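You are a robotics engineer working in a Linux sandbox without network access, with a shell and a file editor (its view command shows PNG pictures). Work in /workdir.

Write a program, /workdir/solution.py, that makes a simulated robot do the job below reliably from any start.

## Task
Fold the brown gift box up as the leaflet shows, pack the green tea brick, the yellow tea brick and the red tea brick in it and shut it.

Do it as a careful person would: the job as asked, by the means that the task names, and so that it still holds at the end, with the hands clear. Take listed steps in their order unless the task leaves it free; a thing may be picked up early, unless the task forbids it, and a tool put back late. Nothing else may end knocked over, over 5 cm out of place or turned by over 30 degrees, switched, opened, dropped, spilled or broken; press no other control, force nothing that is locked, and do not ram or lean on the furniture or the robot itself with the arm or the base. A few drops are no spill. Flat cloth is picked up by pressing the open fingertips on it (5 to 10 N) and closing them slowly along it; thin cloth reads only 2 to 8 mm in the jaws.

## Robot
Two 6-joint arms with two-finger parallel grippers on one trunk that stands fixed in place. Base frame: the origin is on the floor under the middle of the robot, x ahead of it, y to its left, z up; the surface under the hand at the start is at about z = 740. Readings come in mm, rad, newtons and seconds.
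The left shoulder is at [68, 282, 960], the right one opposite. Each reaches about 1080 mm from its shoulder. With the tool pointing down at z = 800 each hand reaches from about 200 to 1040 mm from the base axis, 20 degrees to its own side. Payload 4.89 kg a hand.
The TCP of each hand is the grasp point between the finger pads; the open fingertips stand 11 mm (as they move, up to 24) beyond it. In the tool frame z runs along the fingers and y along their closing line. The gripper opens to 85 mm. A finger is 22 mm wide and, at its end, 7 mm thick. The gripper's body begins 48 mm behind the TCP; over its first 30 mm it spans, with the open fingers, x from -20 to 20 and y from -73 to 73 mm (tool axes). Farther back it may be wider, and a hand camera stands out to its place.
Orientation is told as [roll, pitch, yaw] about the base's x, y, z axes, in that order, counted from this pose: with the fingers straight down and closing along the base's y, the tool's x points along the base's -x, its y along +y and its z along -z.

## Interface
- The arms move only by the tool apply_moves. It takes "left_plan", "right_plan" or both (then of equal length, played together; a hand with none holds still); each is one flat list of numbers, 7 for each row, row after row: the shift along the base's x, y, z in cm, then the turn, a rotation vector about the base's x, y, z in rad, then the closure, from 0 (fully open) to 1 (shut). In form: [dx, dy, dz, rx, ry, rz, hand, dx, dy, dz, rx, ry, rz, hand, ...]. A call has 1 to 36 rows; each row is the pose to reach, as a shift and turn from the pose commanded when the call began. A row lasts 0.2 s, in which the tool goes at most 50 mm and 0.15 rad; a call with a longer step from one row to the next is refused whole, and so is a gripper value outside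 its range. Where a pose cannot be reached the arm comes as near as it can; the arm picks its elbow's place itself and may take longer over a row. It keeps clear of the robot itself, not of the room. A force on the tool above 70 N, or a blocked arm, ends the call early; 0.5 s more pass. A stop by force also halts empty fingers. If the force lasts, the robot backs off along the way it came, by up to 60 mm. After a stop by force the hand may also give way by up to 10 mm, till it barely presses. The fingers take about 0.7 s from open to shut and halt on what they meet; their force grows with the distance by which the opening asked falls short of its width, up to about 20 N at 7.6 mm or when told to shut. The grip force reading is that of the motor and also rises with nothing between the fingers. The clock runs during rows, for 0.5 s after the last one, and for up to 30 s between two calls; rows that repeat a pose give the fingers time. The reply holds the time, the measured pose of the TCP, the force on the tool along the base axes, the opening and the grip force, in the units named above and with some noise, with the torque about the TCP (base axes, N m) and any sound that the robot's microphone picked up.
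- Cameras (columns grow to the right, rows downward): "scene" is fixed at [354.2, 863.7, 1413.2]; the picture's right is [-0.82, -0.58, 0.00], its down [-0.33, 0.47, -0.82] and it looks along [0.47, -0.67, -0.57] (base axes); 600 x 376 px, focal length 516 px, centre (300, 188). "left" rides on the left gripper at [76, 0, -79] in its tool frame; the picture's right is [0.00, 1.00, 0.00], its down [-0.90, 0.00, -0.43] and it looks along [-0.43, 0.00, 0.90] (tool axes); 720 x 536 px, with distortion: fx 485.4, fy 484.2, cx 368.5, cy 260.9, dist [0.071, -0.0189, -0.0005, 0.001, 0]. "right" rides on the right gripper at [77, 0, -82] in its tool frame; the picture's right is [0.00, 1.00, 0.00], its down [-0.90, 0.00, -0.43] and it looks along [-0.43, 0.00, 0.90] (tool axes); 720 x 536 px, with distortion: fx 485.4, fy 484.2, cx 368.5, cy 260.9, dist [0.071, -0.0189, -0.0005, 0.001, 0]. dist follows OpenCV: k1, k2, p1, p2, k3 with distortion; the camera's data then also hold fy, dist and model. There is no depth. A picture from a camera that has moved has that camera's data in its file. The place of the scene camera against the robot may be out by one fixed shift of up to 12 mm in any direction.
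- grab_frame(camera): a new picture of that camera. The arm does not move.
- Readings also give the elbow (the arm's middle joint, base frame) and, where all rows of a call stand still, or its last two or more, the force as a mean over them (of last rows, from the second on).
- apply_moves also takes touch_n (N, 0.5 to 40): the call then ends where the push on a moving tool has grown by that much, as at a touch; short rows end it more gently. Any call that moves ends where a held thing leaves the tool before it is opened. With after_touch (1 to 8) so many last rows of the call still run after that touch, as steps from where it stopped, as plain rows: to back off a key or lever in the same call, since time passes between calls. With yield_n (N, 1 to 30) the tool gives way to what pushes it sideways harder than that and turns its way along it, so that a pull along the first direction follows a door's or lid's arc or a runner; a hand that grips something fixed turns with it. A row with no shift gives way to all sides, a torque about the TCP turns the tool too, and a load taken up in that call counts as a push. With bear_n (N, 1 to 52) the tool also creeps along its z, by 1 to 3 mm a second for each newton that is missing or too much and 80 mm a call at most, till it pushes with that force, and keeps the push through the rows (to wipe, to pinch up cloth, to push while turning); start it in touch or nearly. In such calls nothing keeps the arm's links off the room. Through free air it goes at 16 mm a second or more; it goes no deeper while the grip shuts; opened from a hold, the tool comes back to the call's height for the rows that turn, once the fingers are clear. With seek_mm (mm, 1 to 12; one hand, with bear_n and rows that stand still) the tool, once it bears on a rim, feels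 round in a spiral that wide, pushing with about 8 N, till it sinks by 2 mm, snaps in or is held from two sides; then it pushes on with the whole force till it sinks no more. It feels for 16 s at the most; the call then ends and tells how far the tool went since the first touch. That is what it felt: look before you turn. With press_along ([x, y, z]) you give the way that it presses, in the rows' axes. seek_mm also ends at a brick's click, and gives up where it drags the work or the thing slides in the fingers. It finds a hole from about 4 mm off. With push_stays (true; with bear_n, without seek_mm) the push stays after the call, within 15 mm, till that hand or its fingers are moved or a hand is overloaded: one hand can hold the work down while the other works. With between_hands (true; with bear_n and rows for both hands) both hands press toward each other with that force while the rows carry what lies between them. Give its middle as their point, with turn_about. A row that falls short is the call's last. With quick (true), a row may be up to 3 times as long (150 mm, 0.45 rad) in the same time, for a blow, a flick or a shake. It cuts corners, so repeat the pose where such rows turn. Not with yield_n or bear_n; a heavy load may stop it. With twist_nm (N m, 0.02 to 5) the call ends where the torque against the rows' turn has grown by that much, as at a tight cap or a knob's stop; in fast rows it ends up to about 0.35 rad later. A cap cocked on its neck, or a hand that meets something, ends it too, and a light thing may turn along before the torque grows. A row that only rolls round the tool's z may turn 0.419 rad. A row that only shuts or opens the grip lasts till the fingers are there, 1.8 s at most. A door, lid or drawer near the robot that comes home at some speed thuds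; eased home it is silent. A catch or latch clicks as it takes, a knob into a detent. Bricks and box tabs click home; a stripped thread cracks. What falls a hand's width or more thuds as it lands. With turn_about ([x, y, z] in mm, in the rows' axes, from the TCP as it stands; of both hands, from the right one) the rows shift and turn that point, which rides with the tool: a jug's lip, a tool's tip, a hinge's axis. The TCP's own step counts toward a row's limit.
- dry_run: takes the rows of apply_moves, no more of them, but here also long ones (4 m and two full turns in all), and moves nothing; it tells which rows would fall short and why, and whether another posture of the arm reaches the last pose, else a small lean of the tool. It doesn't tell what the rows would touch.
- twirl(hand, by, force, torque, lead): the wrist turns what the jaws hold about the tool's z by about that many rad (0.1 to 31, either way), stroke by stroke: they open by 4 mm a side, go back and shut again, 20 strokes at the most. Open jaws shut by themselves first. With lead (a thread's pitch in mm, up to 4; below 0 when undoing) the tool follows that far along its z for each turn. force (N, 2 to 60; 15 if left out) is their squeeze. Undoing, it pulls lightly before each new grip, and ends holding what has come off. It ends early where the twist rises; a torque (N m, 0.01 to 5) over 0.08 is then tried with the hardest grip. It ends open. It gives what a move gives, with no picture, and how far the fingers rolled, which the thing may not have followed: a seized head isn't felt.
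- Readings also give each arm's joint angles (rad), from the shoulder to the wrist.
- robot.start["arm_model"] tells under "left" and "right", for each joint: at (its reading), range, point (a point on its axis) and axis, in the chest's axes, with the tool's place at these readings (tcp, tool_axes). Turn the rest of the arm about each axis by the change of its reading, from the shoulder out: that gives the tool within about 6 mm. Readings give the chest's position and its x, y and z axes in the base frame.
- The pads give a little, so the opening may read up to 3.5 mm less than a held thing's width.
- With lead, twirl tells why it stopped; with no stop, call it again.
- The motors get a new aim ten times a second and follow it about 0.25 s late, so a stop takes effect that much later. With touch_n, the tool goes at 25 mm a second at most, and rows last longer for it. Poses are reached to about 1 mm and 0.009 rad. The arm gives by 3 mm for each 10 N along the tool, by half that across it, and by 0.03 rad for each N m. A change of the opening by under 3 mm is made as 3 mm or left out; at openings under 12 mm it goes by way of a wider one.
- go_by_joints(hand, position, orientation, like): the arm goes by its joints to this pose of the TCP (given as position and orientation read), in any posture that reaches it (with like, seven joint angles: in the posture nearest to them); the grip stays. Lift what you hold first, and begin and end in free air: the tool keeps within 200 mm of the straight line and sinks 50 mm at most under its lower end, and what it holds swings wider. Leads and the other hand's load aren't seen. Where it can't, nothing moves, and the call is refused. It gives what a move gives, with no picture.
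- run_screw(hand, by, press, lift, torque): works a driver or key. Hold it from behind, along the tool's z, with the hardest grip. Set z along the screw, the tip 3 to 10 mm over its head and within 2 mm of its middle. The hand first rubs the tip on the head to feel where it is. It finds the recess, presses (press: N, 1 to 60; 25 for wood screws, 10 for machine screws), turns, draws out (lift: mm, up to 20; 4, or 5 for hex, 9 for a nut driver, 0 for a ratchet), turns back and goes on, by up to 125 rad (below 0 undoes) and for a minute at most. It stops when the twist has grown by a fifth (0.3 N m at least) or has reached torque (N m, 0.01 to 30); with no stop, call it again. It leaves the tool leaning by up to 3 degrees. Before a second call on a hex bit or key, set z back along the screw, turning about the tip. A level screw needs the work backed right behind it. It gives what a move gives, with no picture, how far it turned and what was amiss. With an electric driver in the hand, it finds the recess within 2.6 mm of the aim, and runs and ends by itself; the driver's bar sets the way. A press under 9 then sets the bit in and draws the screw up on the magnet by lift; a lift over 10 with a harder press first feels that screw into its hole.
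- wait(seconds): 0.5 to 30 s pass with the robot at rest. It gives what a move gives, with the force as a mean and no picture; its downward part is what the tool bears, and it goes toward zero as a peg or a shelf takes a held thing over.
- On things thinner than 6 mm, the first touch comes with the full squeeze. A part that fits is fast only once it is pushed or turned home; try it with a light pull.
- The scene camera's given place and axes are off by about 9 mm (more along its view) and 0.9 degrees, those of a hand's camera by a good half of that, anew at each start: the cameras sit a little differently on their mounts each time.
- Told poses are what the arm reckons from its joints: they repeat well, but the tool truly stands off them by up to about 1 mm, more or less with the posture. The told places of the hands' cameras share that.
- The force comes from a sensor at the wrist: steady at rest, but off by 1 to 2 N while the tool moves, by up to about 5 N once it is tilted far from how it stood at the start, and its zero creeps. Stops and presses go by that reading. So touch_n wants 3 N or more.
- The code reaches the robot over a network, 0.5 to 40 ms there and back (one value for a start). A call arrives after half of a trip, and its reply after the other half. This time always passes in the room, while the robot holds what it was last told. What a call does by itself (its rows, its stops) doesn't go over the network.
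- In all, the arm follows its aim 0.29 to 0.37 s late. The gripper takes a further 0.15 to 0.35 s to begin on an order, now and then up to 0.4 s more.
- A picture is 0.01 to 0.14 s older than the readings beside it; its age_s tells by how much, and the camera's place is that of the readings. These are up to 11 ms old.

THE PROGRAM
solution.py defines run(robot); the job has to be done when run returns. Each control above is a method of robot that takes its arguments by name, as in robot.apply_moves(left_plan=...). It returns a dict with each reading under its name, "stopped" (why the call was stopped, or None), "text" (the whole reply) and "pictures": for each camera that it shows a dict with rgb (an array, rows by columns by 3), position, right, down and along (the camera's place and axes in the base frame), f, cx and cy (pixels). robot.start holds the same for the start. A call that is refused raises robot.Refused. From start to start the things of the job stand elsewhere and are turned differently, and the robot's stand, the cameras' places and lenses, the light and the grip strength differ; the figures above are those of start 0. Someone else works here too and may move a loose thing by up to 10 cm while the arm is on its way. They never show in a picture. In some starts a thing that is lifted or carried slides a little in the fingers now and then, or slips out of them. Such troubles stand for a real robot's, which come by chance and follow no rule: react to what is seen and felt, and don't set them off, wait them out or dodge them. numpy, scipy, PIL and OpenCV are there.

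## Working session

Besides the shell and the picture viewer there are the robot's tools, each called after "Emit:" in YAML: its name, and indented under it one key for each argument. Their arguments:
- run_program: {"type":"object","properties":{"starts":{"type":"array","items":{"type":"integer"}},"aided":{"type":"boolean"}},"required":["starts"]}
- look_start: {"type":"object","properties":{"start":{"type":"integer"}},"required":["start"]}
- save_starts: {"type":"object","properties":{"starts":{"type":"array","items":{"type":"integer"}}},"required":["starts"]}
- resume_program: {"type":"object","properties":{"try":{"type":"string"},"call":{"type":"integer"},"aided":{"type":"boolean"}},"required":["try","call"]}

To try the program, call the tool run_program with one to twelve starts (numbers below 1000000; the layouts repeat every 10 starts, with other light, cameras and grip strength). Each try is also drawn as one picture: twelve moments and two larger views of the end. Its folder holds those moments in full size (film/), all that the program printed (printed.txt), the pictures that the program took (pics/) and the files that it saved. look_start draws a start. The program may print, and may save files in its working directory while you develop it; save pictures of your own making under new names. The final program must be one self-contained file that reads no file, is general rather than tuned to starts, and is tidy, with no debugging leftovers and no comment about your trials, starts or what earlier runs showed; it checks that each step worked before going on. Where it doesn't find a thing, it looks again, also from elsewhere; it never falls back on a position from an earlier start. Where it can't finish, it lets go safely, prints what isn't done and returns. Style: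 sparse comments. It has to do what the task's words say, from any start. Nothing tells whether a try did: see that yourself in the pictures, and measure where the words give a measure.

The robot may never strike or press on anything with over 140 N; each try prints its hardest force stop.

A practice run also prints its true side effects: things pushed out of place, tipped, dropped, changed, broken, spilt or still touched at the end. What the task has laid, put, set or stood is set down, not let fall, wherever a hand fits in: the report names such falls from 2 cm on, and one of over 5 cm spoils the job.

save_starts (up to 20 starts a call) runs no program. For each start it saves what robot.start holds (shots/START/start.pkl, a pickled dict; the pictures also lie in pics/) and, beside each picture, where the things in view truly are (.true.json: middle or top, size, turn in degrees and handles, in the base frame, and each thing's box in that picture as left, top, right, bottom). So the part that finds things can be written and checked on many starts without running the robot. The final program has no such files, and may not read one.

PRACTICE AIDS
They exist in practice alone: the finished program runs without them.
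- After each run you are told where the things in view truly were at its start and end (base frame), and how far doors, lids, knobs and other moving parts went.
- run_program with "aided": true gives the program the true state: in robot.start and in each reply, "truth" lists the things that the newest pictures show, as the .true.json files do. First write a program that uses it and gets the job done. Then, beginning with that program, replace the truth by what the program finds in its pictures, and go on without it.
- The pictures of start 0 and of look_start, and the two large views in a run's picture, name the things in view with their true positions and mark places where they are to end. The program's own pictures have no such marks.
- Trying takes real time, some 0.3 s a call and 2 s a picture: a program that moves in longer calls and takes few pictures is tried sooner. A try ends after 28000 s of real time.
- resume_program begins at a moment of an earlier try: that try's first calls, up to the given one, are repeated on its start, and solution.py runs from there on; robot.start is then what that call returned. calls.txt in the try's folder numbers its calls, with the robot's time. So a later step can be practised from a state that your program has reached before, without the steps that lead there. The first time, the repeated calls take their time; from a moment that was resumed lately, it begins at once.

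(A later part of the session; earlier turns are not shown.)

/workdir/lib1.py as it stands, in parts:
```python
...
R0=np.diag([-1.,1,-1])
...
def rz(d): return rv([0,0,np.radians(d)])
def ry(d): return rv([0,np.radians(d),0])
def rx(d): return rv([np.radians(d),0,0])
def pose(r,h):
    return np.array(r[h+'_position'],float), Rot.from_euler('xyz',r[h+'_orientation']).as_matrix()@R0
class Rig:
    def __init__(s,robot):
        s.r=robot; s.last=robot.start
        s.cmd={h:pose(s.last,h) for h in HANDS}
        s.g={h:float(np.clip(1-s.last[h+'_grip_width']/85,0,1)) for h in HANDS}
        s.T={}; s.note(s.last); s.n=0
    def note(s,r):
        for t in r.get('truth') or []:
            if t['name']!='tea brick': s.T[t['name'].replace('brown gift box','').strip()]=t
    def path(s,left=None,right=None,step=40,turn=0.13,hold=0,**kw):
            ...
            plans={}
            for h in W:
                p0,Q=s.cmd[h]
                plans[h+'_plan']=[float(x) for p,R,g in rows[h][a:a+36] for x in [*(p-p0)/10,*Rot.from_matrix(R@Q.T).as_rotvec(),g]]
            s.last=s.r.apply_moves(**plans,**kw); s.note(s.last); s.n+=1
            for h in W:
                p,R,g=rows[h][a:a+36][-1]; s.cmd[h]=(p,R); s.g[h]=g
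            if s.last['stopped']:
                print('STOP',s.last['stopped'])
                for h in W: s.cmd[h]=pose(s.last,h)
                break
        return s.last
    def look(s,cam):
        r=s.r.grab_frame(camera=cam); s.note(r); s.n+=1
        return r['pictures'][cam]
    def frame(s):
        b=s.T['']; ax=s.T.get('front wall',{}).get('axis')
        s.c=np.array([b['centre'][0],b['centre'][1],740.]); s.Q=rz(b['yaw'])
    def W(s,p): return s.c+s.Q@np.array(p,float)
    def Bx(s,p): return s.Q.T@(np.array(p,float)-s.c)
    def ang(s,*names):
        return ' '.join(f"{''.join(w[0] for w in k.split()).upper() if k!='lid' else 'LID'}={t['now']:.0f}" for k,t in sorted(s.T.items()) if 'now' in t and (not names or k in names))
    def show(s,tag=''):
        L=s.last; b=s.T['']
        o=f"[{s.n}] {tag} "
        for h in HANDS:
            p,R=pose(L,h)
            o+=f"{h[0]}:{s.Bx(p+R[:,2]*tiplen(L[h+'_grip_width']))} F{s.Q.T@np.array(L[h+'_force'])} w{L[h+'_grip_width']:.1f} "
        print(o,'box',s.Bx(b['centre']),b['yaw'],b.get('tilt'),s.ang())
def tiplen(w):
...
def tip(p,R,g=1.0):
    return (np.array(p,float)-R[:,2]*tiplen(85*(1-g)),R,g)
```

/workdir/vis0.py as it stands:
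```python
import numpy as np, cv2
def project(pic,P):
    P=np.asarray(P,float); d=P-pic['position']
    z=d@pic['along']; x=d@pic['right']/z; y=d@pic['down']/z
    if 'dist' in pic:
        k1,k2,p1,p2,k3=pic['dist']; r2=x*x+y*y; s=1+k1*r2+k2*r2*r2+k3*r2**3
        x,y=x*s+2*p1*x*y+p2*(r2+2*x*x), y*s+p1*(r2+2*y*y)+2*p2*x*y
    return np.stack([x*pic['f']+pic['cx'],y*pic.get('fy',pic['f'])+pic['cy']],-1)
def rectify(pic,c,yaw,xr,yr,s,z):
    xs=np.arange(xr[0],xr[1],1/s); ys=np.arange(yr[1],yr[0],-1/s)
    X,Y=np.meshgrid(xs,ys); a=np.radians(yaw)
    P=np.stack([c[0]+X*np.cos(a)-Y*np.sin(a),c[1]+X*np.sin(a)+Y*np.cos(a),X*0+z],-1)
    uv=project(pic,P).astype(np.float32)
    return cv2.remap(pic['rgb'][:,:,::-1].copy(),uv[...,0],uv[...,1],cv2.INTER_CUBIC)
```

Emit:
run_program:
  starts: [5]
  aided: true

```text
start 5: the program ran to its end; ended at 44 s after 38 calls; force stops 0; side effects: gift box is still touched; picture: runs/004_start5/film.png
truly, at the start (base frame, mm): brown gift box middle [783.0, 4.0, 741.0], turned -89.0 degrees; tea brick middle [670.0, -258.0, 749.0], turned 114.0 degrees; brown gift box inside top [785.0, 4.0, 743.0], turned -89.0 degrees; tea brick middle [838.0, -243.0, 749.0], turned 85.0 degrees; tea brick middle [839.0, 238.0, 749.0], turned -21.0 degrees; brown gift box left front ear middle [692.0, 111.0, 741.0], turned to -0.0 degrees (shut 90.0, open 0.0); brown gift box left side middle [781.0, 113.0, 741.0], turned to 0.0 degrees (shut 90.0, open 0.0); brown gift box right front ear middle [696.0, -107.0, 741.0], turned to -0.0 degrees (shut 90.0, open 0.0); brown gift box right side middle [785.0, -105.0, 741.0], turned to 0.0 degrees (shut 90.0, open 0.0); brown gift box inner wall middle [645.0, 1.0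, 741.0], turned to 0.0 degrees (shut 90.0, open 0.0); brown gift box wall top middle [670.0, 2.0, 741.0], turned to -0.0 degrees (shut 90.0, open 0.0); brown gift box front wall middle [696.0, 2.0, 741.0], turned to -0.0 degrees (shut 90.0, open 0.0); brown gift box left back ear middle [867.0, 114.0, 741.0], turned to 0.0 degrees (shut 90.0, open 0.0); brown gift box right back ear middle [871.0, -103.0, 741.0], turned to 0.0 degrees (shut 90.0, open 0.0)
truly, at the end (base frame, mm): brown gift box middle [784.0, 4.0, 741.0], turned -89.0 degrees; tea brick middle [670.0, -258.0, 749.0], turned 114.0 degrees; tea brick middle [838.0, -243.0, 749.0], turned 85.0 degrees; brown gift box right side middle [785.0, -105.0, 741.0], turned to -0.0 degrees (shut 90.0, open 0.0); brown gift box left side middle [782.0, 113.0, 741.0], turned to 0.0 degrees (shut 90.0, open 0.0); brown gift box right back ear middle [872.0, -103.0, 742.0], turned to 0.0 degrees (shut 90.0, open 0.0); brown gift box back wall middle [870.0, 6.0, 741.0], turned to 0.0 degrees (shut 90.0, open 0.0); brown gift box front wall middle [697.0, 2.0, 742.0], turned to 0.0 degrees (shut 90.0, open 0.0); brown gift box right front ear middle [696.0, -107.0, 742.0], turned to 0.0 degrees (shut 90.0, open 0.0); brown gift box left back ear middle [868.0, 114.0, 741.0], turned to 0.0 degrees (shut 90.0, open 0.0); brown gift box left front ear middle [692.0, 111.0, 742.0], turned to -0.0 degrees (shut 90.0, open 0.0); brown gift box wall top middle [671.0, 2.0, 742.0], turned to -0.0 degrees (shut 90.0, open 0.0); brown gift box inner wall middle [645.0, 1.0, 742.0], turned to -0.0 degrees (shut 90.0, open 0.0); brown gift box lid middle [952.0, 7.0, 742.0], turned to -0.0 degrees (shut 90.0, open 0.0);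 brown gift box right lid wing middle [956.0, -92.0, 742.0], turned to -0.0 degrees (shut 90.0, open 0.0); brown gift box lid flap middle [1029.0, 8.0, 742.0], turned to -0.0 degrees (shut 90.0, open 0.0)
truly, parts that move: brown gift box left front ear turns from 90 (shut) to 0 (open) degrees: -0 at the start, -0 to -0 on the way, -0 at the end; brown gift box left side turns from 90 (shut) to 0 (open) degrees: 0 at the start, 0 to 0 on the way, 0 at the end; brown gift box right front ear turns from 90 (shut) to 0 (open) degrees: -0 at the start, -0 to -0 on the way, 0 at the end; brown gift box right side turns from 90 (shut) to 0 (open) degrees: 0 at the start, 0 to 0 on the way, -0 at the end; brown gift box inner wall turns from 90 (shut) to 0 (open) degrees: 0 at the start, 0 to 0 on the way, -0 at the end; brown gift box wall top turns from 90 (shut) to 0 (open) degrees: -0 at the start, -0 to -0 on the way, -0 at the end; brown gift box front wall turns from 90 (shut) to 0 (open) degrees: -0 at the start, -0 to -0 on the way, 0 at the end; brown gift box left back ear turns from 90 (shut) to 0 (open) degrees: 0 at the start, 0 to 0 on the way, 0 at the end
0 LFE=0 LS=0 LID=-0 RBE=0 RFE=-0 RS=0 WT=-0
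[22] z=-2 l:[-39.9   0.4   6. ] F[ 0.1 -4.  16.6] w0.0 r:[144.7  -0.8   5.5] F[-0.1  0.1 -0.7] w0.0  box [0. 0. 1.] -89.0 0 BW=0 FW=-0 IW=-0 LBE=0 LFE=0 LS=0 LID=-0 RBE=0 RFE=-0 RS=0 WT=-0
[24] x=142 l:[-39.9   0.4   6. ] F[ 0.1 -3.9 16.5] w0.0 r:[142.1   0.2   1.2] F[0.  0.  0.1] w0.0  box [0. 0. 1.] -89.0 0 BW=0 FW=-0 IW=-0 LBE=0 LFE=0 LS=0 LID=-0 RBE=0 RFE=-0 RS=0 WT=-0
[25] x=140 l:[-39.9   0.5   6. ] F[ 0.1 -3.8 16.4] w0.0 r:[140.5   0.6   1.1] F[0.  0.  0.1] w0.0  box [0. 0. 1.] -89.0 0 BW=0 FW=-0 IW=-0 LBE=0 LFE=-0 LS=0 LID=-0 RBE=0 RFE=-0 RS=0 WT=-0
[26] x=139 l:[-39.9   0.5   6. ] F[ 0.  -3.7 16.6] w0.0 r:[139.6   0.5   1.1] F[-0.1  0.2  0.2] w0.0  box [0. 0. 1.] -89.0 0 BW=0 FW=-0 IW=-0 LBE=0 LFE=-0 LS=0 LID=-0 RBE=0 RFE=-0 RS=0 WT=-0
[27] x=138 l:[-39.9   0.5   6. ] F[ 0.1 -3.5 16.4] w0.0 r:[138.9   0.1   1.3] F[-0.1  0.   0.6] w0.0  box [0. 0. 1.] -89.0 0 BW=0 FW=-0 IW=-0 LBE=0 LFE=-0 LS=0 LID=-0 RBE=0 RFE=-0 RS=0 WT=-0
[28] x=137 l:[-39.9   0.5   6. ] F[ 0.1 -3.5 16.4] w0.0 r:[137.8   0.1   1.7] F[-0.3  0.1  0.3] w0.0  box [0. 0. 1.] -89.0 0 BW=0 FW=-0 IW=-0 LBE=0 LFE=-0 LS=0 LID=-0 RBE=0 RFE=-0 RS=0 WT=-0
[29] x=136 l:[-39.9   0.6   6. ] F[ 0.1 -3.4 16.3] w0.0 r:[137.2   0.4   1.4] F[0.3 0.1 0.7] w0.0  box [0. 0. 1.] -89.0 0 BW=0 FW=-0 IW=-0 LBE=0 LFE=-0 LS=0 LID=-0 RBE=0 RFE=0 RS=-0 WT=-0
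[30] a=5 l:[-39.9   0.6   6. ] F[ 0.2 -3.2 16.6] w0.0 r:[136.4   0.1   5.1] F[-0.2  0.3  0. ] w0.0  box [0. 0. 1.] -89.0 0 BW=0 FW=-0 IW=-0 LBE=0 LFE=-0 LS=0 LID=-0 RBE=0 RFE=0 RS=-0 WT=-0
[31] a=10 l:[-39.9   0.6   6. ] F[ 0.3 -3.3 16.3] w0.0 r:[135.5   0.1   8.8] F[-0.9  0.8 -0.2] w0.0  box [0. 0. 1.] -89.0 0 BW=0 FW=0 IW=-0 LBE=0 LFE=-0 LS=0 LID=-0 RBE=0 RFE=0 RS=-0 WT=-0
[32] a=15 l:[-39.9   0.7   6. ] F[ 0.1 -3.1 16.5] w0.0 r:[134.7   0.1  12.3] F[0.2 0.3 0. ] w0.0  box [0. 0. 1.] -89.0 0 BW=0 FW=0 IW=-0 LBE=0 LFE=-0 LS=0 LID=-0 RBE=0 RFE=0 RS=-0 WT=-0
[33] a=20 l:[-39.9   0.7   6. ] F[ 0.3 -3.1 16.2] w0.0 r:[133.9   0.4  15.6] F[-0.2 -0.1 -0.5] w0.0  box [0. 0. 1.] -89.0 0 BW=0 FW=0 IW=-0 LBE=0 LFE=-0 LS=0 LID=-0 RBE=0 RFE=0 RS=-0 WT=-0
[34] a=30 l:[-39.9   0.7   6. ] F[ 0.4 -3.  16.3] w0.0 r:[130.9  -0.3  23. ] F[-0.1  0.  -0.4] w0.0  box [0. 0. 1.] -89.0 0 BW=0 FW=0 IW=-0 LBE=0 LFE=-0 LS=0 LID=-0 RBE=0 RFE=0 RS=-0 WT=-0
[35] a=40 l:[-39.9   0.7   6. ] F[ 0.3 -2.8 16.4] w0.0 r:[126.4   0.2  28.6] F[-0.3 -0.2  0. ] w0.0  box [0. 1. 1.] -89.0 0 BW=0 FW=0 IW=-0 LBE=0 LFE=-0 LS=0 LID=-0 RBE=0 RFE=0 RS=-0 WT=-0
```

```bash
cd /workdir; cut -c1-170 runs/004_start5/printed.txt; ls runs/004_start5/pics
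```

```text
[2]  l:[-39.8   0.  100. ] F[ 0.4  0.4 -0.3] w0.0 r:[150.4   0.2 100. ] F[-0.2  0.  -0.9] w0.0  box [0. 0. 1.] -89.0 0 BW=-0 FW=-0 IW=0 LBE=0 LFE=-0 LS=0 LID=-0 RBE=0 RFE
[4]  l:[-40.    0.   14.9] F[ 0.7 -0.1 -0.2] w0.0 r:[144.9  -0.4   9.8] F[-0.7  0.2  0. ] w0.0  box [0. 0. 1.] -89.0 0 BW=-0 FW=-0 IW=0 LBE=0 LFE=-0 LS=0 LID=-0 RBE=0 RFE
[5] z=6 l:[-39.9  -0.1  15. ] F[ 0.7 -0.1  0. ] w0.0 r:[144.7  -0.2   5.6] F[-0.1  0.1  0.9] w0.0  box [0. 0. 1.] -89.0 0 BW=-0 FW=-0 IW=0 LBE=0 LFE=-0 LS=0 LID=-0 RBE=0 
[6] z=4 l:[-39.9  -0.1  14.9] F[ 0.7 -0.1 -0.1] w0.0 r:[144.9  -0.2   3.7] F[-0.  -0.2  0.3] w0.0  box [0. 0. 1.] -89.0 0 BW=-0 FW=-0 IW=0 LBE=0 LFE=-0 LS=0 LID=-0 RBE=0 
[7] z=3 l:[-40.   -0.1  14.9] F[ 0.9 -0.1 -0.2] w0.0 r:[144.9  -0.3   2.7] F[ 0.1 -0.4 -0.1] w0.0  box [0. 0. 1.] -89.0 0 BW=-0 FW=-0 IW=0 LBE=0 LFE=-0 LS=0 LID=-0 RBE=0 
[8] z=2 l:[-40.   -0.1  14.9] F[ 0.8 -0.  -0.2] w0.0 r:[144.7  -0.2   1.8] F[-0.2 -0.4  0.4] w0.0  box [0. 0. 1.] -89.0 0 BW=-0 FW=-0 IW=0 LBE=0 LFE=-0 LS=0 LID=-0 RBE=0 
[9] z=1 l:[-40.   -0.1  14.9] F[ 0.6 -0.  -0.1] w0.0 r:[144.8  -0.3   0.6] F[0.  0.1 0.4] w0.0  box [0. 0. 1.] -89.0 0 BW=-0 FW=-0 IW=0 LBE=0 LFE=-0 LS=0 LID=-0 RBE=0 RFE
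[10] z=0 l:[-40.   -0.1  15. ] F[ 0.9 -0.3 -0.4] w0.0 r:[144.6  -0.4   0.1] F[0.  0.  1.2] w0.0  box [0. 0. 1.] -89.0 0 BW=-0 FW=-0 IW=0 LBE=0 LFE=-0 LS=0 LID=-0 RBE=0 RF
[11] z=-1 l:[-40.   -0.1  15. ] F[ 0.7 -0.3  0. ] w0.0 r:[144.6  -0.4   0.1] F[ 0.3 -0.4  3. ] w0.0  box [0. 0. 1.] -89.0 0 BW=-0 FW=-0 IW=0 LBE=0 LFE=-0 LS=0 LID=-0 RBE=
[12] z=-2 l:[-40.   -0.2  15.1] F[ 0.7 -0.1 -0.2] w0.0 r:[144.6  -0.5   0.1] F[ 0.7 -1.4  4.6] w0.0  box [0. 0. 1.] -89.0 0 BW=-0 FW=-0 IW=0 LBE=0 LFE=-0 LS=0 LID=-0 RBE=
[13]  l:[-40.   -0.1  15. ] F[ 0.9  0.2 -0.2] w0.0 r:[144.7  -0.4   5. ] F[ 0.2  0.1 -0.1] w0.0  box [0. 0. 1.] -89.0 0 BW=-0 FW=-0 IW=0 LBE=0 LFE=-0 LS=0 LID=-0 RBE=0 RF
STOP stopped in row 5 (right hand): the force on the tool changed by as much as was asked; the commanded pose now lies on the row's line, as far along as the tool got
[14] touch l:[-40.   -0.1  15. ] F[ 0.9 -0.1 -0.2] w0.0 r:[144.7  -0.3   0.2] F[-0.5 -0.4  0.4] w0.0  box [0. 0. 1.] -89.0 0 BW=-0 FW=-0 IW=0 LBE=0 LFE=-0 LS=0 LID=-0 RBE
t: 17.8
left_position: [782.2, 52.2, 777.6]
left_orientation: [0.0, -0.347, -1.567]
left_force: [-0.1, -0.9, -0.2]
left_ft_torque: [0.11, -0.02, 0.04]
left_grip_width: 0.0
left_grasp_force: 33.4
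left_joint angles: [0.202, 0.925, 0.0, 1.236, 2.236, 1.23, -1.353]
left_elbow: [390.8, 344.9, 1216.0]
right_position: [785.3, -140.7, 764.2]
right_orientation: [0.0, 0.004, 0.0]
right_force: [-0.4, 0.5, 0.4]
right_ft_torque: [-0.08, -0.04, 0.01]
right_grip_width: 0.0
right_grasp_force: 33.3
right_joint angles: [0.194, 0.916, 0.0, 1.229, 2.142, 1.571, 0.195]
right_elbow: [388.9, -347.9, 1219.1]
right joints allow a turn about the tool's z of: [2.793, -3.142]
chest position: [-0.0, 0.1, 960.0]
chest axes: [[1.0, 0.0, 0.0], [0.0, 1.0, 0.0], [0.0, 0.0, 1.0]]
stopped in row 5 (right hand): the force on the tool changed by as much as was asked; the commanded pose now lies on the row's line, as far along as the tool got
[15] still l:[-40.   -0.1  14.9] F[ 0.7 -0.1  0. ] w0.0 r:[144.7  -0.3   0.2] F[-0.4 -0.4  0.4] w0.0  box [0. 0. 1.] -89.0 0 BW=-0 FW=-0 IW=0 LBE=0 LFE=-0 LS=0 LID=-0 RBE
[16] up5 l:[-40.   -0.1  14.9] F[0.8 0.1 0. ] w0.0 r:[144.7  -0.4   5.1] F[ 0.   0.1 -0.5] w0.0  box [0. 0. 1.] -89.0 0 BW=-0 FW=-0 IW=0 LBE=0 LFE=-0 LS=0 LID=-0 RBE=0 RF
[17] z=8 l:[-39.8   0.4   7.8] F[0.4 0.3 0.4] w0.0 r:[144.7  -0.4   5.1] F[-0.3 -0.1 -0.5] w0.0  box [0. 0. 1.] -89.0 0 BW=-0 FW=-0 IW=0 LBE=0 LFE=-0 LS=0 LID=-0 RBE=0 RF
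[18] z=6 l:[-39.9   0.3   6.5] F[ 1.1 -0.   2.3] w0.0 r:[144.7  -0.5   5.1] F[-0.1 -0.1 -0.6] w0.0  box [0. 0. 1.] -89.0 0 BW=0 FW=-0 IW=-0 LBE=0 LFE=-0 LS=0 LID=-0 RBE=0
[19] z=4 l:[-39.9   0.3   6.3] F[ 0.9 -0.6  4.8] w0.0 r:[144.7  -0.5   5.2] F[-0.6  0.2 -0.5] w0.0  box [0. 0. 1.] -89.0 0 BW=0 FW=-0 IW=-0 LBE=0 LFE=-0 LS=0 LID=0 RBE=0 
[20] z=2 l:[-39.9   0.3   6.2] F[ 0.6 -1.7  8.5] w0.0 r:[144.7  -0.6   5.3] F[-0.1 -0.2 -0.8] w0.0  box [0. 0. 1.] -89.0 0 BW=0 FW=-0 IW=-0 LBE=0 LFE=0 LS=0 LID=-0 RBE=0 
[21] z=0 l:[-39.9   0.4   6.1] F[ 0.4 -2.7 12.6] w0.0 r:[144.7  -0.7   5.4] F[ 0.1 -0.  -0.7] w0.0  box [0. 0. 1.] -89.0 0 BW=0 FW=-0 IW=-0 LBE=0 LFE=0 LS=0 LID=-0 RBE=0 
[22] z=-2 l:[-39.9   0.4   6. ] F[ 0.1 -4.  16.6] w0.0 r:[144.7  -0.8   5.5] F[-0.1  0.1 -0.7] w0.0  box [0. 0. 1.] -89.0 0 BW=0 FW=-0 IW=-0 LBE=0 LFE=0 LS=0 LID=-0 RBE=0
[24] x=142 l:[-39.9   0.4   6. ] F[ 0.1 -3.9 16.5] w0.0 r:[142.1   0.2   1.2] F[0.  0.  0.1] w0.0  box [0. 0. 1.] -89.0 0 BW=0 FW=-0 IW=-0 LBE=0 LFE=0 LS=0 LID=-0 RBE=0 R
[25] x=140 l:[-39.9   0.5   6. ] F[ 0.1 -3.8 16.4] w0.0 r:[140.5   0.6   1.1] F[0.  0.  0.1] w0.0  box [0. 0. 1.] -89.0 0 BW=0 FW=-0 IW=-0 LBE=0 LFE=-0 LS=0 LID=-0 RBE=0 
[26] x=139 l:[-39.9   0.5   6. ] F[ 0.  -3.7 16.6] w0.0 r:[139.6   0.5   1.1] F[-0.1  0.2  0.2] w0.0  box [0. 0. 1.] -89.0 0 BW=0 FW=-0 IW=-0 LBE=0 LFE=-0 LS=0 LID=-0 RBE
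[27] x=138 l:[-39.9   0.5   6. ] F[ 0.1 -3.5 16.4] w0.0 r:[138.9   0.1   1.3] F[-0.1  0.   0.6] w0.0  box [0. 0. 1.] -89.0 0 BW=0 FW=-0 IW=-0 LBE=0 LFE=-0 LS=0 LID=-0 RBE
[28] x=137 l:[-39.9   0.5   6. ] F[ 0.1 -3.5 16.4] w0.0 r:[137.8   0.1   1.7] F[-0.3  0.1  0.3] w0.0  box [0. 0. 1.] -89.0 0 BW=0 FW=-0 IW=-0 LBE=0 LFE=-0 LS=0 LID=-0 RBE
[29] x=136 l:[-39.9   0.6   6. ] F[ 0.1 -3.4 16.3] w0.0 r:[137.2   0.4   1.4] F[0.3 0.1 0.7] w0.0  box [0. 0. 1.] -89.0 0 BW=0 FW=-0 IW=-0 LBE=0 LFE=-0 LS=0 LID=-0 RBE=0 
[30] a=5 l:[-39.9   0.6   6. ] F[ 0.2 -3.2 16.6] w0.0 r:[136.4   0.1   5.1] F[-0.2  0.3  0. ] w0.0  box [0. 0. 1.] -89.0 0 BW=0 FW=-0 IW=-0 LBE=0 LFE=-0 LS=0 LID=-0 RBE=0
[31] a=10 l:[-39.9   0.6   6. ] F[ 0.3 -3.3 16.3] w0.0 r:[135.5   0.1   8.8] F[-0.9  0.8 -0.2] w0.0  box [0. 0. 1.] -89.0 0 BW=0 FW=0 IW=-0 LBE=0 LFE=-0 LS=0 LID=-0 RBE=0
[32] a=15 l:[-39.9   0.7   6. ] F[ 0.1 -3.1 16.5] w0.0 r:[134.7   0.1  12.3] F[0.2 0.3 0. ] w0.0  box [0. 0. 1.] -89.0 0 BW=0 FW=0 IW=-0 LBE=0 LFE=-0 LS=0 LID=-0 RBE=0 RF
[33] a=20 l:[-39.9   0.7   6. ] F[ 0.3 -3.1 16.2] w0.0 r:[133.9   0.4  15.6] F[-0.2 -0.1 -0.5] w0.0  box [0. 0. 1.] -89.0 0 BW=0 FW=0 IW=-0 LBE=0 LFE=-0 LS=0 LID=-0 RBE=0
[34] a=30 l:[-39.9   0.7   6. ] F[ 0.4 -3.  16.3] w0.0 r:[130.9  -0.3  23. ] F[-0.1  0.  -0.4] w0.0  box [0. 0. 1.] -89.0 0 BW=0 FW=0 IW=-0 LBE=0 LFE=-0 LS=0 LID=-0 RBE=0
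[35] a=40 l:[-39.9   0.7   6. ] F[ 0.3 -2.8 16.4] w0.0 r:[126.4   0.2  28.6] F[-0.3 -0.2  0. ] w0.0  box [0. 1. 1.] -89.0 0 BW=0 FW=0 IW=-0 LBE=0 LFE=-0 LS=0 LID=-0 RBE=0
000_left.json
000_left.png
000_right.json
000_right.png
000_scene.json
000_scene.png
001_scene.json
001_scene.png
003_scene.json
003_scene.png
027_scene.json
027_scene.png
042_scene.json
042_scene.png
043_left.json
043_left.png
044_right.json
044_right.png
```

View /workdir/runs/004_start5/film.png

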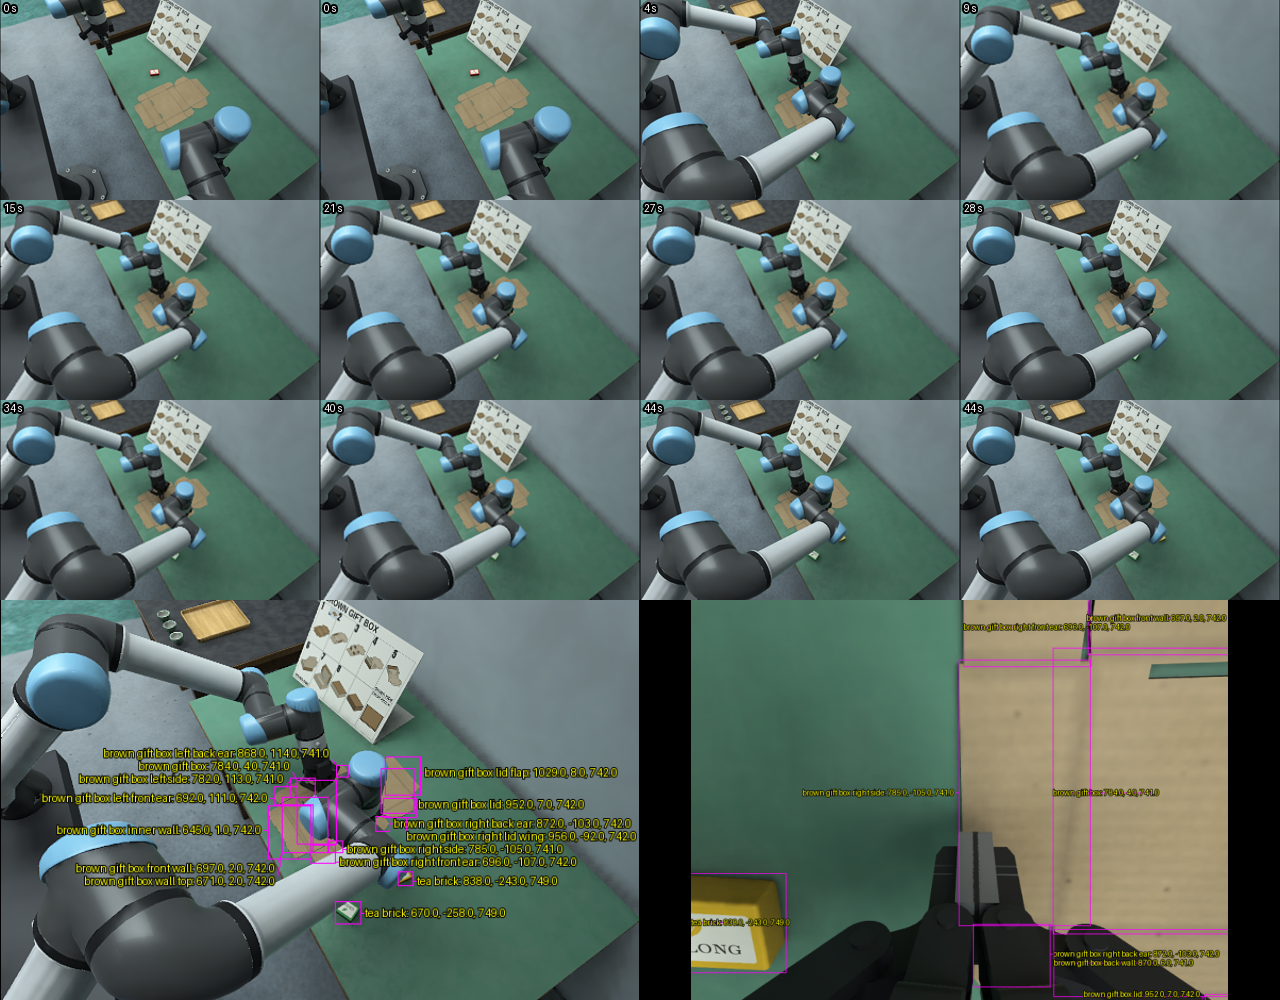

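```bash
cd /workdir; python3 - <<'E'
s=open('lib1.py').read()
s=s.replace("class Rig:","LOG=open('log.txt','w')\ndef log(*a): print(*a,file=LOG,flush=True)\nclass Rig:")
s=s.replace("print('STOP',s.last['stopped'])","log('STOP',s.last['stopped'][:150])")
s=s.replace("print(o,'box',s.Bx(b['centre']),b['yaw'],b.get('tilt'),s.ang())","log(o,'box',s.Bx(b['centre']),b['yaw'],b.get('tilt'),s.ang())")
s=s.replace("if 'now' in t and (not names or k in names))","if 'now' in t and abs(t['now'])>0.5)")
open('lib1.py','w').write(s)
E
cat > e1.py <<'E'
def run(robot):
    b=Rig(robot); b.look('scene'); b.frame()
    RL=rx(-25)@rz(-90)@R0
    RR=rx(0)@rz(0)@R0
    b.path(left=[tip(b.W([-50,0,100]),RL)],right=[tip(b.W([150,0,100]),RR)],hold=2)
    b.path(left=[tip(b.W([-50,0,15]),RL)],right=[tip(b.W([145,0,10]),RR)],hold=2)
    b.path(left=[tip(b.W([-50,0,-4]),RL)],right=[tip(b.W([141,0,0.7]),RR)],hold=2,step=5); b.show()
    b.look('right')
    for x in [137,136,135,134,133]:
        b.path(right=[tip(b.W([x,0,0.7]),RR)],hold=2); b.show(f'x={x}')
    for a in [3,6,10,15,20,30,40,50,60]:
        a=np.radians(a)
        b.path(right=[tip(b.W([86.5+46.5*np.cos(a),0,0.7+41*np.sin(a)]),RR)],hold=2,step=3); b.show(f'a={np.degrees(a):.0f}')
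    b.look('left');b.look('right')
    for x in [105,100,95,90,85,80,75,70,65,60]:
        b.path(right=[tip(b.W([x,0,33 if x>70 else 25]),RR)],hold=2,step=3); b.show(f'x={x}')
        b.path(right=[tip(b.W([135,0,33]),RR)],hold=4,step=10); b.show(f'   back')
    b.look('left');b.look('right')
    for i in range(3):
        b.last=robot.wait(seconds=10); b.note(b.last); b.show('wait')
E
cat lib1.py e1.py > solution.py
```

```text
(no output)
```

Emit:
run_program:
  starts: [5]
  aided: true

```text
start 5: the program ran to its end; ended at 130 s after 46 calls; force stops 0; side effects: gift box is still touched; picture: runs/005_start5/film.png
truly, at the start (base frame, mm): brown gift box middle [783.0, 4.0, 741.0], turned -89.0 degrees; tea brick middle [670.0, -258.0, 749.0], turned 114.0 degrees; brown gift box inside top [785.0, 4.0, 743.0], turned -89.0 degrees; tea brick middle [838.0, -243.0, 749.0], turned 85.0 degrees; tea brick middle [839.0, 238.0, 749.0], turned -21.0 degrees; brown gift box left front ear middle [692.0, 111.0, 741.0], turned to -0.0 degrees (shut 90.0, open 0.0); brown gift box left side middle [781.0, 113.0, 741.0], turned to 0.0 degrees (shut 90.0, open 0.0); brown gift box right front ear middle [696.0, -107.0, 741.0], turned to -0.0 degrees (shut 90.0, open 0.0); brown gift box right side middle [785.0, -105.0, 741.0], turned to 0.0 degrees (shut 90.0, open 0.0); brown gift box inner wall middle [645.0, 1.0, 741.0], turned to 0.0 degrees (shut 90.0, open 0.0); brown gift box wall top middle [670.0, 2.0, 741.0], turned to -0.0 degrees (shut 90.0, open 0.0); brown gift box front wall middle [696.0, 2.0, 741.0], turned to -0.0 degrees (shut 90.0, open 0.0); brown gift box left back ear middle [867.0, 114.0, 741.0], turned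 to 0.0 degrees (shut 90.0, open 0.0); brown gift box right back ear middle [871.0, -103.0, 741.0], turned to 0.0 degrees (shut 90.0, open 0.0)
truly, at the end (base frame, mm): brown gift box middle [785.0, 4.0, 741.0], turned -89.0 degrees; tea brick middle [670.0, -258.0, 749.0], turned 114.0 degrees; tea brick middle [838.0, -243.0, 749.0], turned 85.0 degrees; brown gift box left side middle [783.0, 113.0, 741.0], turned to 0.0 degrees (shut 90.0, open 0.0); brown gift box right side middle [786.0, -105.0, 742.0], turned to 0.0 degrees (shut 90.0, open 0.0); brown gift box left back ear middle [869.0, 114.0, 741.0], turned to 0.0 degrees (shut 90.0, open 0.0); brown gift box left front ear middle [694.0, 112.0, 742.0], turned to -0.0 degrees (shut 90.0, open 0.0); brown gift box right front ear middle [697.0, -106.0, 742.0], turned to 0.0 degrees (shut 90.0, open 0.0); brown gift box right back ear middle [873.0, -103.0, 742.0], turned to 0.0 degrees (shut 90.0, open 0.0); brown gift box back wall middle [871.0, 5.0, 741.0], turned to 0.0 degrees (shut 90.0, open 0.0); brown gift box front wall middle [698.0, 3.0, 742.0], turned to -0.0 degrees (shut 90.0, open 0.0); brown gift box wall top middle [672.0, 2.0, 742.0], turned to -0.0 degrees (shut 90.0, open 0.0); brown gift box inner wall middle [647.0, 2.0, 742.0], turned to -0.0 degrees (shut 90.0, open 0.0); brown gift box lid middle [953.0, 7.0, 742.0], turned to -0.0 degrees (shut 90.0, open 0.0); brown gift box right lid wing middle [957.0, -92.0, 742.0], turned to -0.0 degrees (shut 90.0, open 0.0); brown gift box lid flap middle [1030.0, 8.0, 742.0], turned to -0.0 degrees (shut 90.0, open 0.0)
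truly, parts that move: brown gift box left front ear turns from 90 (shut) to 0 (open) degrees: -0 at the start, -0 to -0 on the way, -0 at the end; brown gift box left side turns from 90 (shut) to 0 (open) degrees: 0 at the start, 0 to 0 on the way, 0 at the end; brown gift box right front ear turns from 90 (shut) to 0 (open) degrees: -0 at the start, -0 to -0 on the way, 0 at the end; brown gift box right side turns from 90 (shut) to 0 (open) degrees: 0 at the start, 0 to 0 on the way, 0 at the end; brown gift box inner wall turns from 90 (shut) to 0 (open) degrees: 0 at the start, 0 to 0 on the way, -0 at the end; brown gift box wall top turns from 90 (shut) to 0 (open) degrees: -0 at the start, -0 to -0 on the way, -0 at the end; brown gift box front wall turns from 90 (shut) to 0 (open) degrees: -0 at the start, -0 to -0 on the way, -0 at the end; brown gift box left back ear turns from 90 (shut) to 0 (open) degrees: 0 at the start, 0 to 0 on the way, 0 at the end
```

```bash
cd /workdir; cat $(ls -d runs/* | tail -1)/log.txt | sed 's/l:.*r:/r:/'
```

```text
[4]  r:[141.   -0.7   1. ] F[0. 0. 0.] w0.0  box [0. 0. 1.] -89.0 0 
[6] x=137 r:[137.2  -0.2   1. ] F[-0.7 -1.   2.2] w0.0  box [0. 0. 1.] -89.0 0 
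[7] x=136 r:[136.8  -0.    1.1] F[ 1.3 -0.   2.4] w0.0  box [0. 0. 1.] -89.0 0 
[8] x=135 r:[136.    0.1   2.1] F[ 2.2 -0.8  4.3] w0.0  box [0. 0. 1.] -89.0 0 
[9] x=134 r:[134.6   0.3   2.5] F[ 2.6 -0.1  4.3] w0.0  box [0. 0. 1.] -89.0 0 
[10] x=133 r:[134.2   0.2   2.5] F[2.8 1.  5. ] w0.0  box [0. 0. 1.] -89.0 0 
[11] a=3 r:[133.5   0.2   2.8] F[1.3 0.6 2.2] w0.0  box [0. 0. 1.] -89.0 0 
[12] a=6 r:[132.6  -0.4   4.5] F[-0.1  0.3 -0.2] w0.0  box [0. 0. 1.] -89.0 0 
[13] a=10 r:[132.    0.1   7.8] F[-0.5 -0.1  0.1] w0.0  box [0. 0. 1.] -89.0 0 
[14] a=15 r:[131.3  -0.2  10.9] F[-0.2  0.2  0.1] w0.0  box [0. 0. 1.] -89.0 0 
[15] a=20 r:[130.4  -0.5  14.1] F[-0.1 -0.1 -0.7] w0.0  box [0. 1. 1.] -89.0 0 
[16] a=30 r:[126.8  -0.1  20.9] F[-0.4  0.2 -0.4] w0.0  box [0. 1. 1.] -89.0 0 
[17] a=40 r:[121.9   0.1  26.5] F[-0.2 -0.4 -0.6] w0.0  box [0. 1. 1.] -89.0 0 
[18] a=50 r:[116.3  -0.2  31.6] F[-0.1 -0.5  0.1] w0.0  box [0. 1. 1.] -89.0 0 
[19] a=60 r:[110.1   0.   35.7] F[0.  0.2 0.2] w0.0  box [0. 1. 1.] -89.0 0 
[22] x=105 r:[105.5  -0.5  32.6] F[-0.3 -0.2  0.1] w0.0  box [0. 1. 1.] -89.0 0 
[23]    back r:[135.1  -0.2  32.5] F[-0.1  0.1 -0.5] w0.0  box [0. 1. 1.] -89.0 0 
[24] x=100 r:[100.4  -0.3  32.6] F[-0.4  0.2 -0.2] w0.0  box [0. 1. 1.] -89.0 0 
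[25]    back r:[135.5  -0.1  32.5] F[-0.8  0.   0.1] w0.0  box [0. 1. 1.] -89.0 0 
[26] x=95 r:[95.1 -0.1 32. ] F[-0.4  0.4  0.2] w0.0  box [0. 1. 1.] -89.0 0 
[27]    back r:[135.2  -0.2  32.5] F[-0.4  0.2  0.1] w0.0  box [0. 1. 1.] -89.0 0 
[28] x=90 r:[90.5 -0.  32.4] F[0.1 0.1 0. ] w0.0  box [0. 1. 1.] -89.0 0 
[29]    back r:[135.1   0.2  32.5] F[-0.7  0.1 -0.6] w0.0  box [0. 1. 1.] -89.0 0 
[30] x=85 r:[85.3  0.3 32.4] F[-0.3 -0.3  0.3] w0.0  box [0. 1. 1.] -89.0 0 
[31]    back r:[135.4  -0.6  32.5] F[-0.5  0.   0.1] w0.0  box [0. 1. 1.] -89.0 0 
[32] x=80 r:[80.2  0.1 32.5] F[-0.1  0.   0.2] w0.0  box [0. 1. 1.] -89.0 0 
[33]    back r:[135.3  -0.3  32.9] F[-0.5 -0.2  0. ] w0.0  box [0. 1. 1.] -89.0 0 
[34] x=75 r:[74.8 -0.3 32.4] F[-0.2 -0.2 -0.3] w0.0  box [0. 1. 1.] -89.0 0 
[35]    back r:[135.1  -0.   32.6] F[-0.7  0.2 -0.1] w0.0  box [0. 1. 1.] -89.0 0 
[36] x=70 r:[70.1 -0.4 24.7] F[-0.  -0.3 -0.1] w0.0  box [0. 1. 1.] -89.0 0 
[37]    back r:[135.3  -0.2  32.3] F[-0.2  0.1 -0.8] w0.0  box [0. 1. 1.] -89.0 0 
[38] x=65 r:[65.6 -0.2 25.2] F[ 0.2 -0.3 -0.2] w0.0  box [0. 2. 1.] -89.0 0 
[39]    back r:[135.3  -0.7  32.6] F[-0.3  0.3  0.1] w0.0  box [0. 2. 1.] -89.0 0 
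[40] x=60 r:[60.1 -0.2 24.9] F[ 0.1 -0.3 -0.5] w0.0  box [0. 2. 1.] -89.0 0 
[41]    back r:[135.4  -0.4  32.1] F[-0.3  0.1 -0.1] w0.0  box [0. 2. 1.] -89.0 0 
[43] wait r:[135.4  -0.4  32.1] F[-0.3  0.2  0. ] w0.0  box [0. 2. 1.] -89.0 0 
[43] wait r:[135.4  -0.4  32.1] F[-0.1  0.2  0. ] w0.0  box [0. 2. 1.] -89.0 0 
[43] wait r:[135.4  -0.4  32.1] F[0.1 0.3 0.1] w0.0  box [0. 2. 1.] -89.0 0 
```

```bash
cd /workdir; cat > e1.py <<'E'
def run(robot):
    b=Rig(robot)
    # left camera looks horizontally along -y at the right gripper
    RL=rz(-90)@ry(-64.5)@R0
    out=[]
    P=np.array([700,-60,950.])
    cam=RL@np.array([76,0,-79.])
    for d,dz in [(150,10),(330,80)]:
        pl=P+[0,d,dz]-cam
        b.path(left=[(pl+[0,60,0],RL,0)],right=[(P,R0,0)],hold=2)
        b.path(left=[(pl,RL,0)],hold=2)
        for yaw,g in [(0,0),(0,1),(-90,1),(-90,0.5),(-90,0)]:
            b.path(right=[(P,rz(yaw)@R0,g)],hold=6)
            out.append((b.look('left'),pose(b.last,'right'),b.last['right_grip_width']))
            log(b.last['left_position'],b.last['right_position'],b.last['right_grip_width'])
    pickle.dump(out,open('fing.pkl','wb'))
    b.path(right=[(P,R0,0)],left=[(pl+[0,100,100],R0,0)],hold=2)
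    for g in [0,0.2,0.4,0.6,0.8,0.9,1]:
        b.path(right=[([700,-150,780],R0,g)],hold=6)
        b.path(right=[([700,-150,745],R0,g)],touch_n=4,step=2)
        log(g,b.last['right_grip_width'],b.last['right_position'],b.last['right_force'])
        b.path(right=[([700,-150,780],R0,g)])
E
cat lib1.py e1.py > solution.py
```

```text
(no output)
```

Emit:
run_program:
  starts: [5]

```text
start 5: the program ran to its end; ended at 89 s after 46 calls; force stops 0; side effects: none; picture: runs/006_start5/film.png
truly, at the start (base frame, mm): brown gift box middle [783.0, 4.0, 741.0], turned -89.0 degrees; tea brick middle [670.0, -258.0, 749.0], turned 114.0 degrees; brown gift box inside top [785.0, 4.0, 743.0], turned -89.0 degrees; tea brick middle [838.0, -243.0, 749.0], turned 85.0 degrees; tea brick middle [839.0, 238.0, 749.0], turned -21.0 degrees; brown gift box left front ear middle [692.0, 111.0, 741.0], turned to -0.0 degrees (shut 90.0, open 0.0); brown gift box left side middle [781.0, 113.0, 741.0], turned to 0.0 degrees (shut 90.0, open 0.0); brown gift box right front ear middle [696.0, -107.0, 741.0], turned to -0.0 degrees (shut 90.0, open 0.0); brown gift box right side middle [785.0, -105.0, 741.0], turned to 0.0 degrees (shut 90.0, open 0.0); brown gift box inner wall middle [645.0, 1.0, 741.0], turned to 0.0 degrees (shut 90.0, open 0.0); brown gift box wall top middle [670.0, 2.0, 741.0], turned to -0.0 degrees (shut 90.0, open 0.0); brown gift box front wall middle [696.0, 2.0, 741.0], turned to -0.0 degrees (shut 90.0, open 0.0); brown gift box left back ear middle [867.0, 114.0, 741.0], turned to 0.0 degrees (shut 90.0, open 0.0); brown gift box right back ear middle [871.0, -103.0, 741.0], turned to 0.0 degrees (shut 90.0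, open 0.0)
truly, at the end (base frame, mm): brown gift box middle [783.0, 6.0, 742.0], turned -89.0 degrees; tea brick middle [670.0, -258.0, 749.0], turned 114.0 degrees; tea brick middle [838.0, -243.0, 749.0], turned 85.0 degrees; tea brick middle [839.0, 238.0, 749.0], turned -21.0 degrees; brown gift box right front ear middle [696.0, -104.0, 742.0], turned to 0.0 degrees (shut 90.0, open 0.0); brown gift box right side middle [785.0, -103.0, 742.0], turned to -0.0 degrees (shut 90.0, open 0.0); brown gift box front wall middle [697.0, 5.0, 742.0], turned to 0.0 degrees (shut 90.0, open 0.0); brown gift box wall top middle [671.0, 4.0, 742.0], turned to -0.0 degrees (shut 90.0, open 0.0); brown gift box inner wall middle [645.0, 4.0, 742.0], turned to -0.0 degrees (shut 90.0, open 0.0); brown gift box right back ear middle [871.0, -102.0, 742.0], turned to 0.0 degrees (shut 90.0, open 0.0); brown gift box back wall middle [870.0, 7.0, 742.0], turned to -0.0 degrees (shut 90.0, open 0.0); brown gift box right lid wing middle [956.0, -91.0, 742.0], turned to 0.0 degrees (shut 90.0, open 0.0); brown gift box left front ear middle [693.0, 114.0, 742.0], turned to 0.0 degrees (shut 90.0, open 0.0); brown gift box left side middle [782.0, 115.0, 742.0], turned to 0.0 degrees (shut 90.0, open 0.0); brown gift box lid middle [952.0, 8.0, 742.0], turned to 0.0 degrees (shut 90.0, open 0.0); brown gift box left back ear middle [868.0, 116.0, 742.0], turned to -0.0 degrees (shut 90.0, open 0.0)
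truly, parts that move: brown gift box left front ear turns from 90 (shut) to 0 (open) degrees: -0 at the start, -0 to -0 on the way, 0 at the end; brown gift box left side turns from 90 (shut) to 0 (open) degrees: 0 at the start, 0 to 0 on the way, 0 at the end; brown gift box right front ear turns from 90 (shut) to 0 (open) degrees: -0 at the start, -0 to -0 on the way, 0 at the end; brown gift box right side turns from 90 (shut) to 0 (open) degrees: 0 at the start, 0 to 0 on the way, -0 at the end; brown gift box inner wall turns from 90 (shut) to 0 (open) degrees: 0 at the start, 0 to 0 on the way, -0 at the end; brown gift box wall top turns from 90 (shut) to 0 (open) degrees: -0 at the start, -0 to -0 on the way, -0 at the end; brown gift box front wall turns from 90 (shut) to 0 (open) degrees: -0 at the start, -0 to -0 on the way, 0 at the end; brown gift box left back ear turns from 90 (shut) to 0 (open) degrees: 0 at the start, 0 to 0 on the way, -0 at the end
```

```bash
cd /workdir; D=$(ls -d runs/* | tail -1); cat $D/log.txt | grep -v STOP; python3 -c "
import pickle,cv2,numpy as np
from vis0 import *
o=pickle.load(open('$D/fing.pkl','rb'))
ims=[]
for k,(pic,(p,R),w) in enumerate(o):
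    s=5 if k<5 else 1.6
    X,Z=np.meshgrid(np.arange(-350,350)/s*-1,np.arange(0,500)/s*-1+(70 if k<5 else 280))
    P=np.stack([p[0]+X,p[1]+0*X,p[2]+Z],-1)
    uv=project(pic,P).astype(np.float32)
    im=cv2.remap(pic['rgb'][:,:,::-1].copy(),uv[...,0],uv[...,1],cv2.INTER_CUBIC)
    im=(255*(im/255)**0.55).astype(np.uint8)
    st=10 if k<5 else 50
    for x in range(-300,301,st):
        cv2.line(im,(int(350+x*s),490),(int(350+x*s),500),(0,0,255)); 
        zz=int(((70 if k<5 else 280)-x)*s); cv2.line(im,(0,zz),(30 if x==0 else 10,zz),(0,0,255))
    ims.append(im)
cv2.imwrite('my/f.png',np.vstack([np.hstack([ims[i] for i in r]) for r in [(1,2),(3,4),(5,9)]]))
"
```

```text
[699.8, -13.9, 994.2] [699.7, -60.4, 950.0] 85.3
[699.8, -13.7, 994.1] [699.8, -60.4, 950.0] 0.0
[699.8, -13.7, 994.1] [699.8, -60.4, 950.0] 0.0
[699.8, -13.7, 994.2] [699.8, -60.4, 950.0] 42.9
[699.8, -13.7, 994.2] [699.8, -60.4, 950.0] 85.3
[699.6, 165.9, 1064.8] [699.6, -60.4, 949.8] 85.3
[699.6, 165.8, 1064.8] [699.6, -60.3, 949.8] 0.0
[699.6, 165.8, 1064.8] [699.7, -60.3, 949.9] 0.0
[699.6, 165.8, 1064.8] [699.7, -60.3, 949.9] 42.9
[699.6, 165.8, 1064.8] [699.7, -60.3, 949.9] 85.3
0 85.3 [699.9, -150.2, 753.8] [0.2, 0.4, 0.8]
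0.2 68.3 [700.0, -150.3, 759.6] [-0.3, -0.1, 0.7]
0.4 51.3 [700.2, -150.3, 763.8] [0.4, 0.5, 0.6]
0.6 34.3 [699.9, -148.9, 763.3] [-0.1, 0.1, 0.9]
0.8 17.3 [699.9, -150.6, 764.3] [0.7, -0.2, 0.7]
0.9 8.9 [700.1, -149.9, 764.5] [0.0, -0.1, 0.5]
1 0.0 [700.0, -149.8, 763.9] [0.0, 0.1, 0.8]
```

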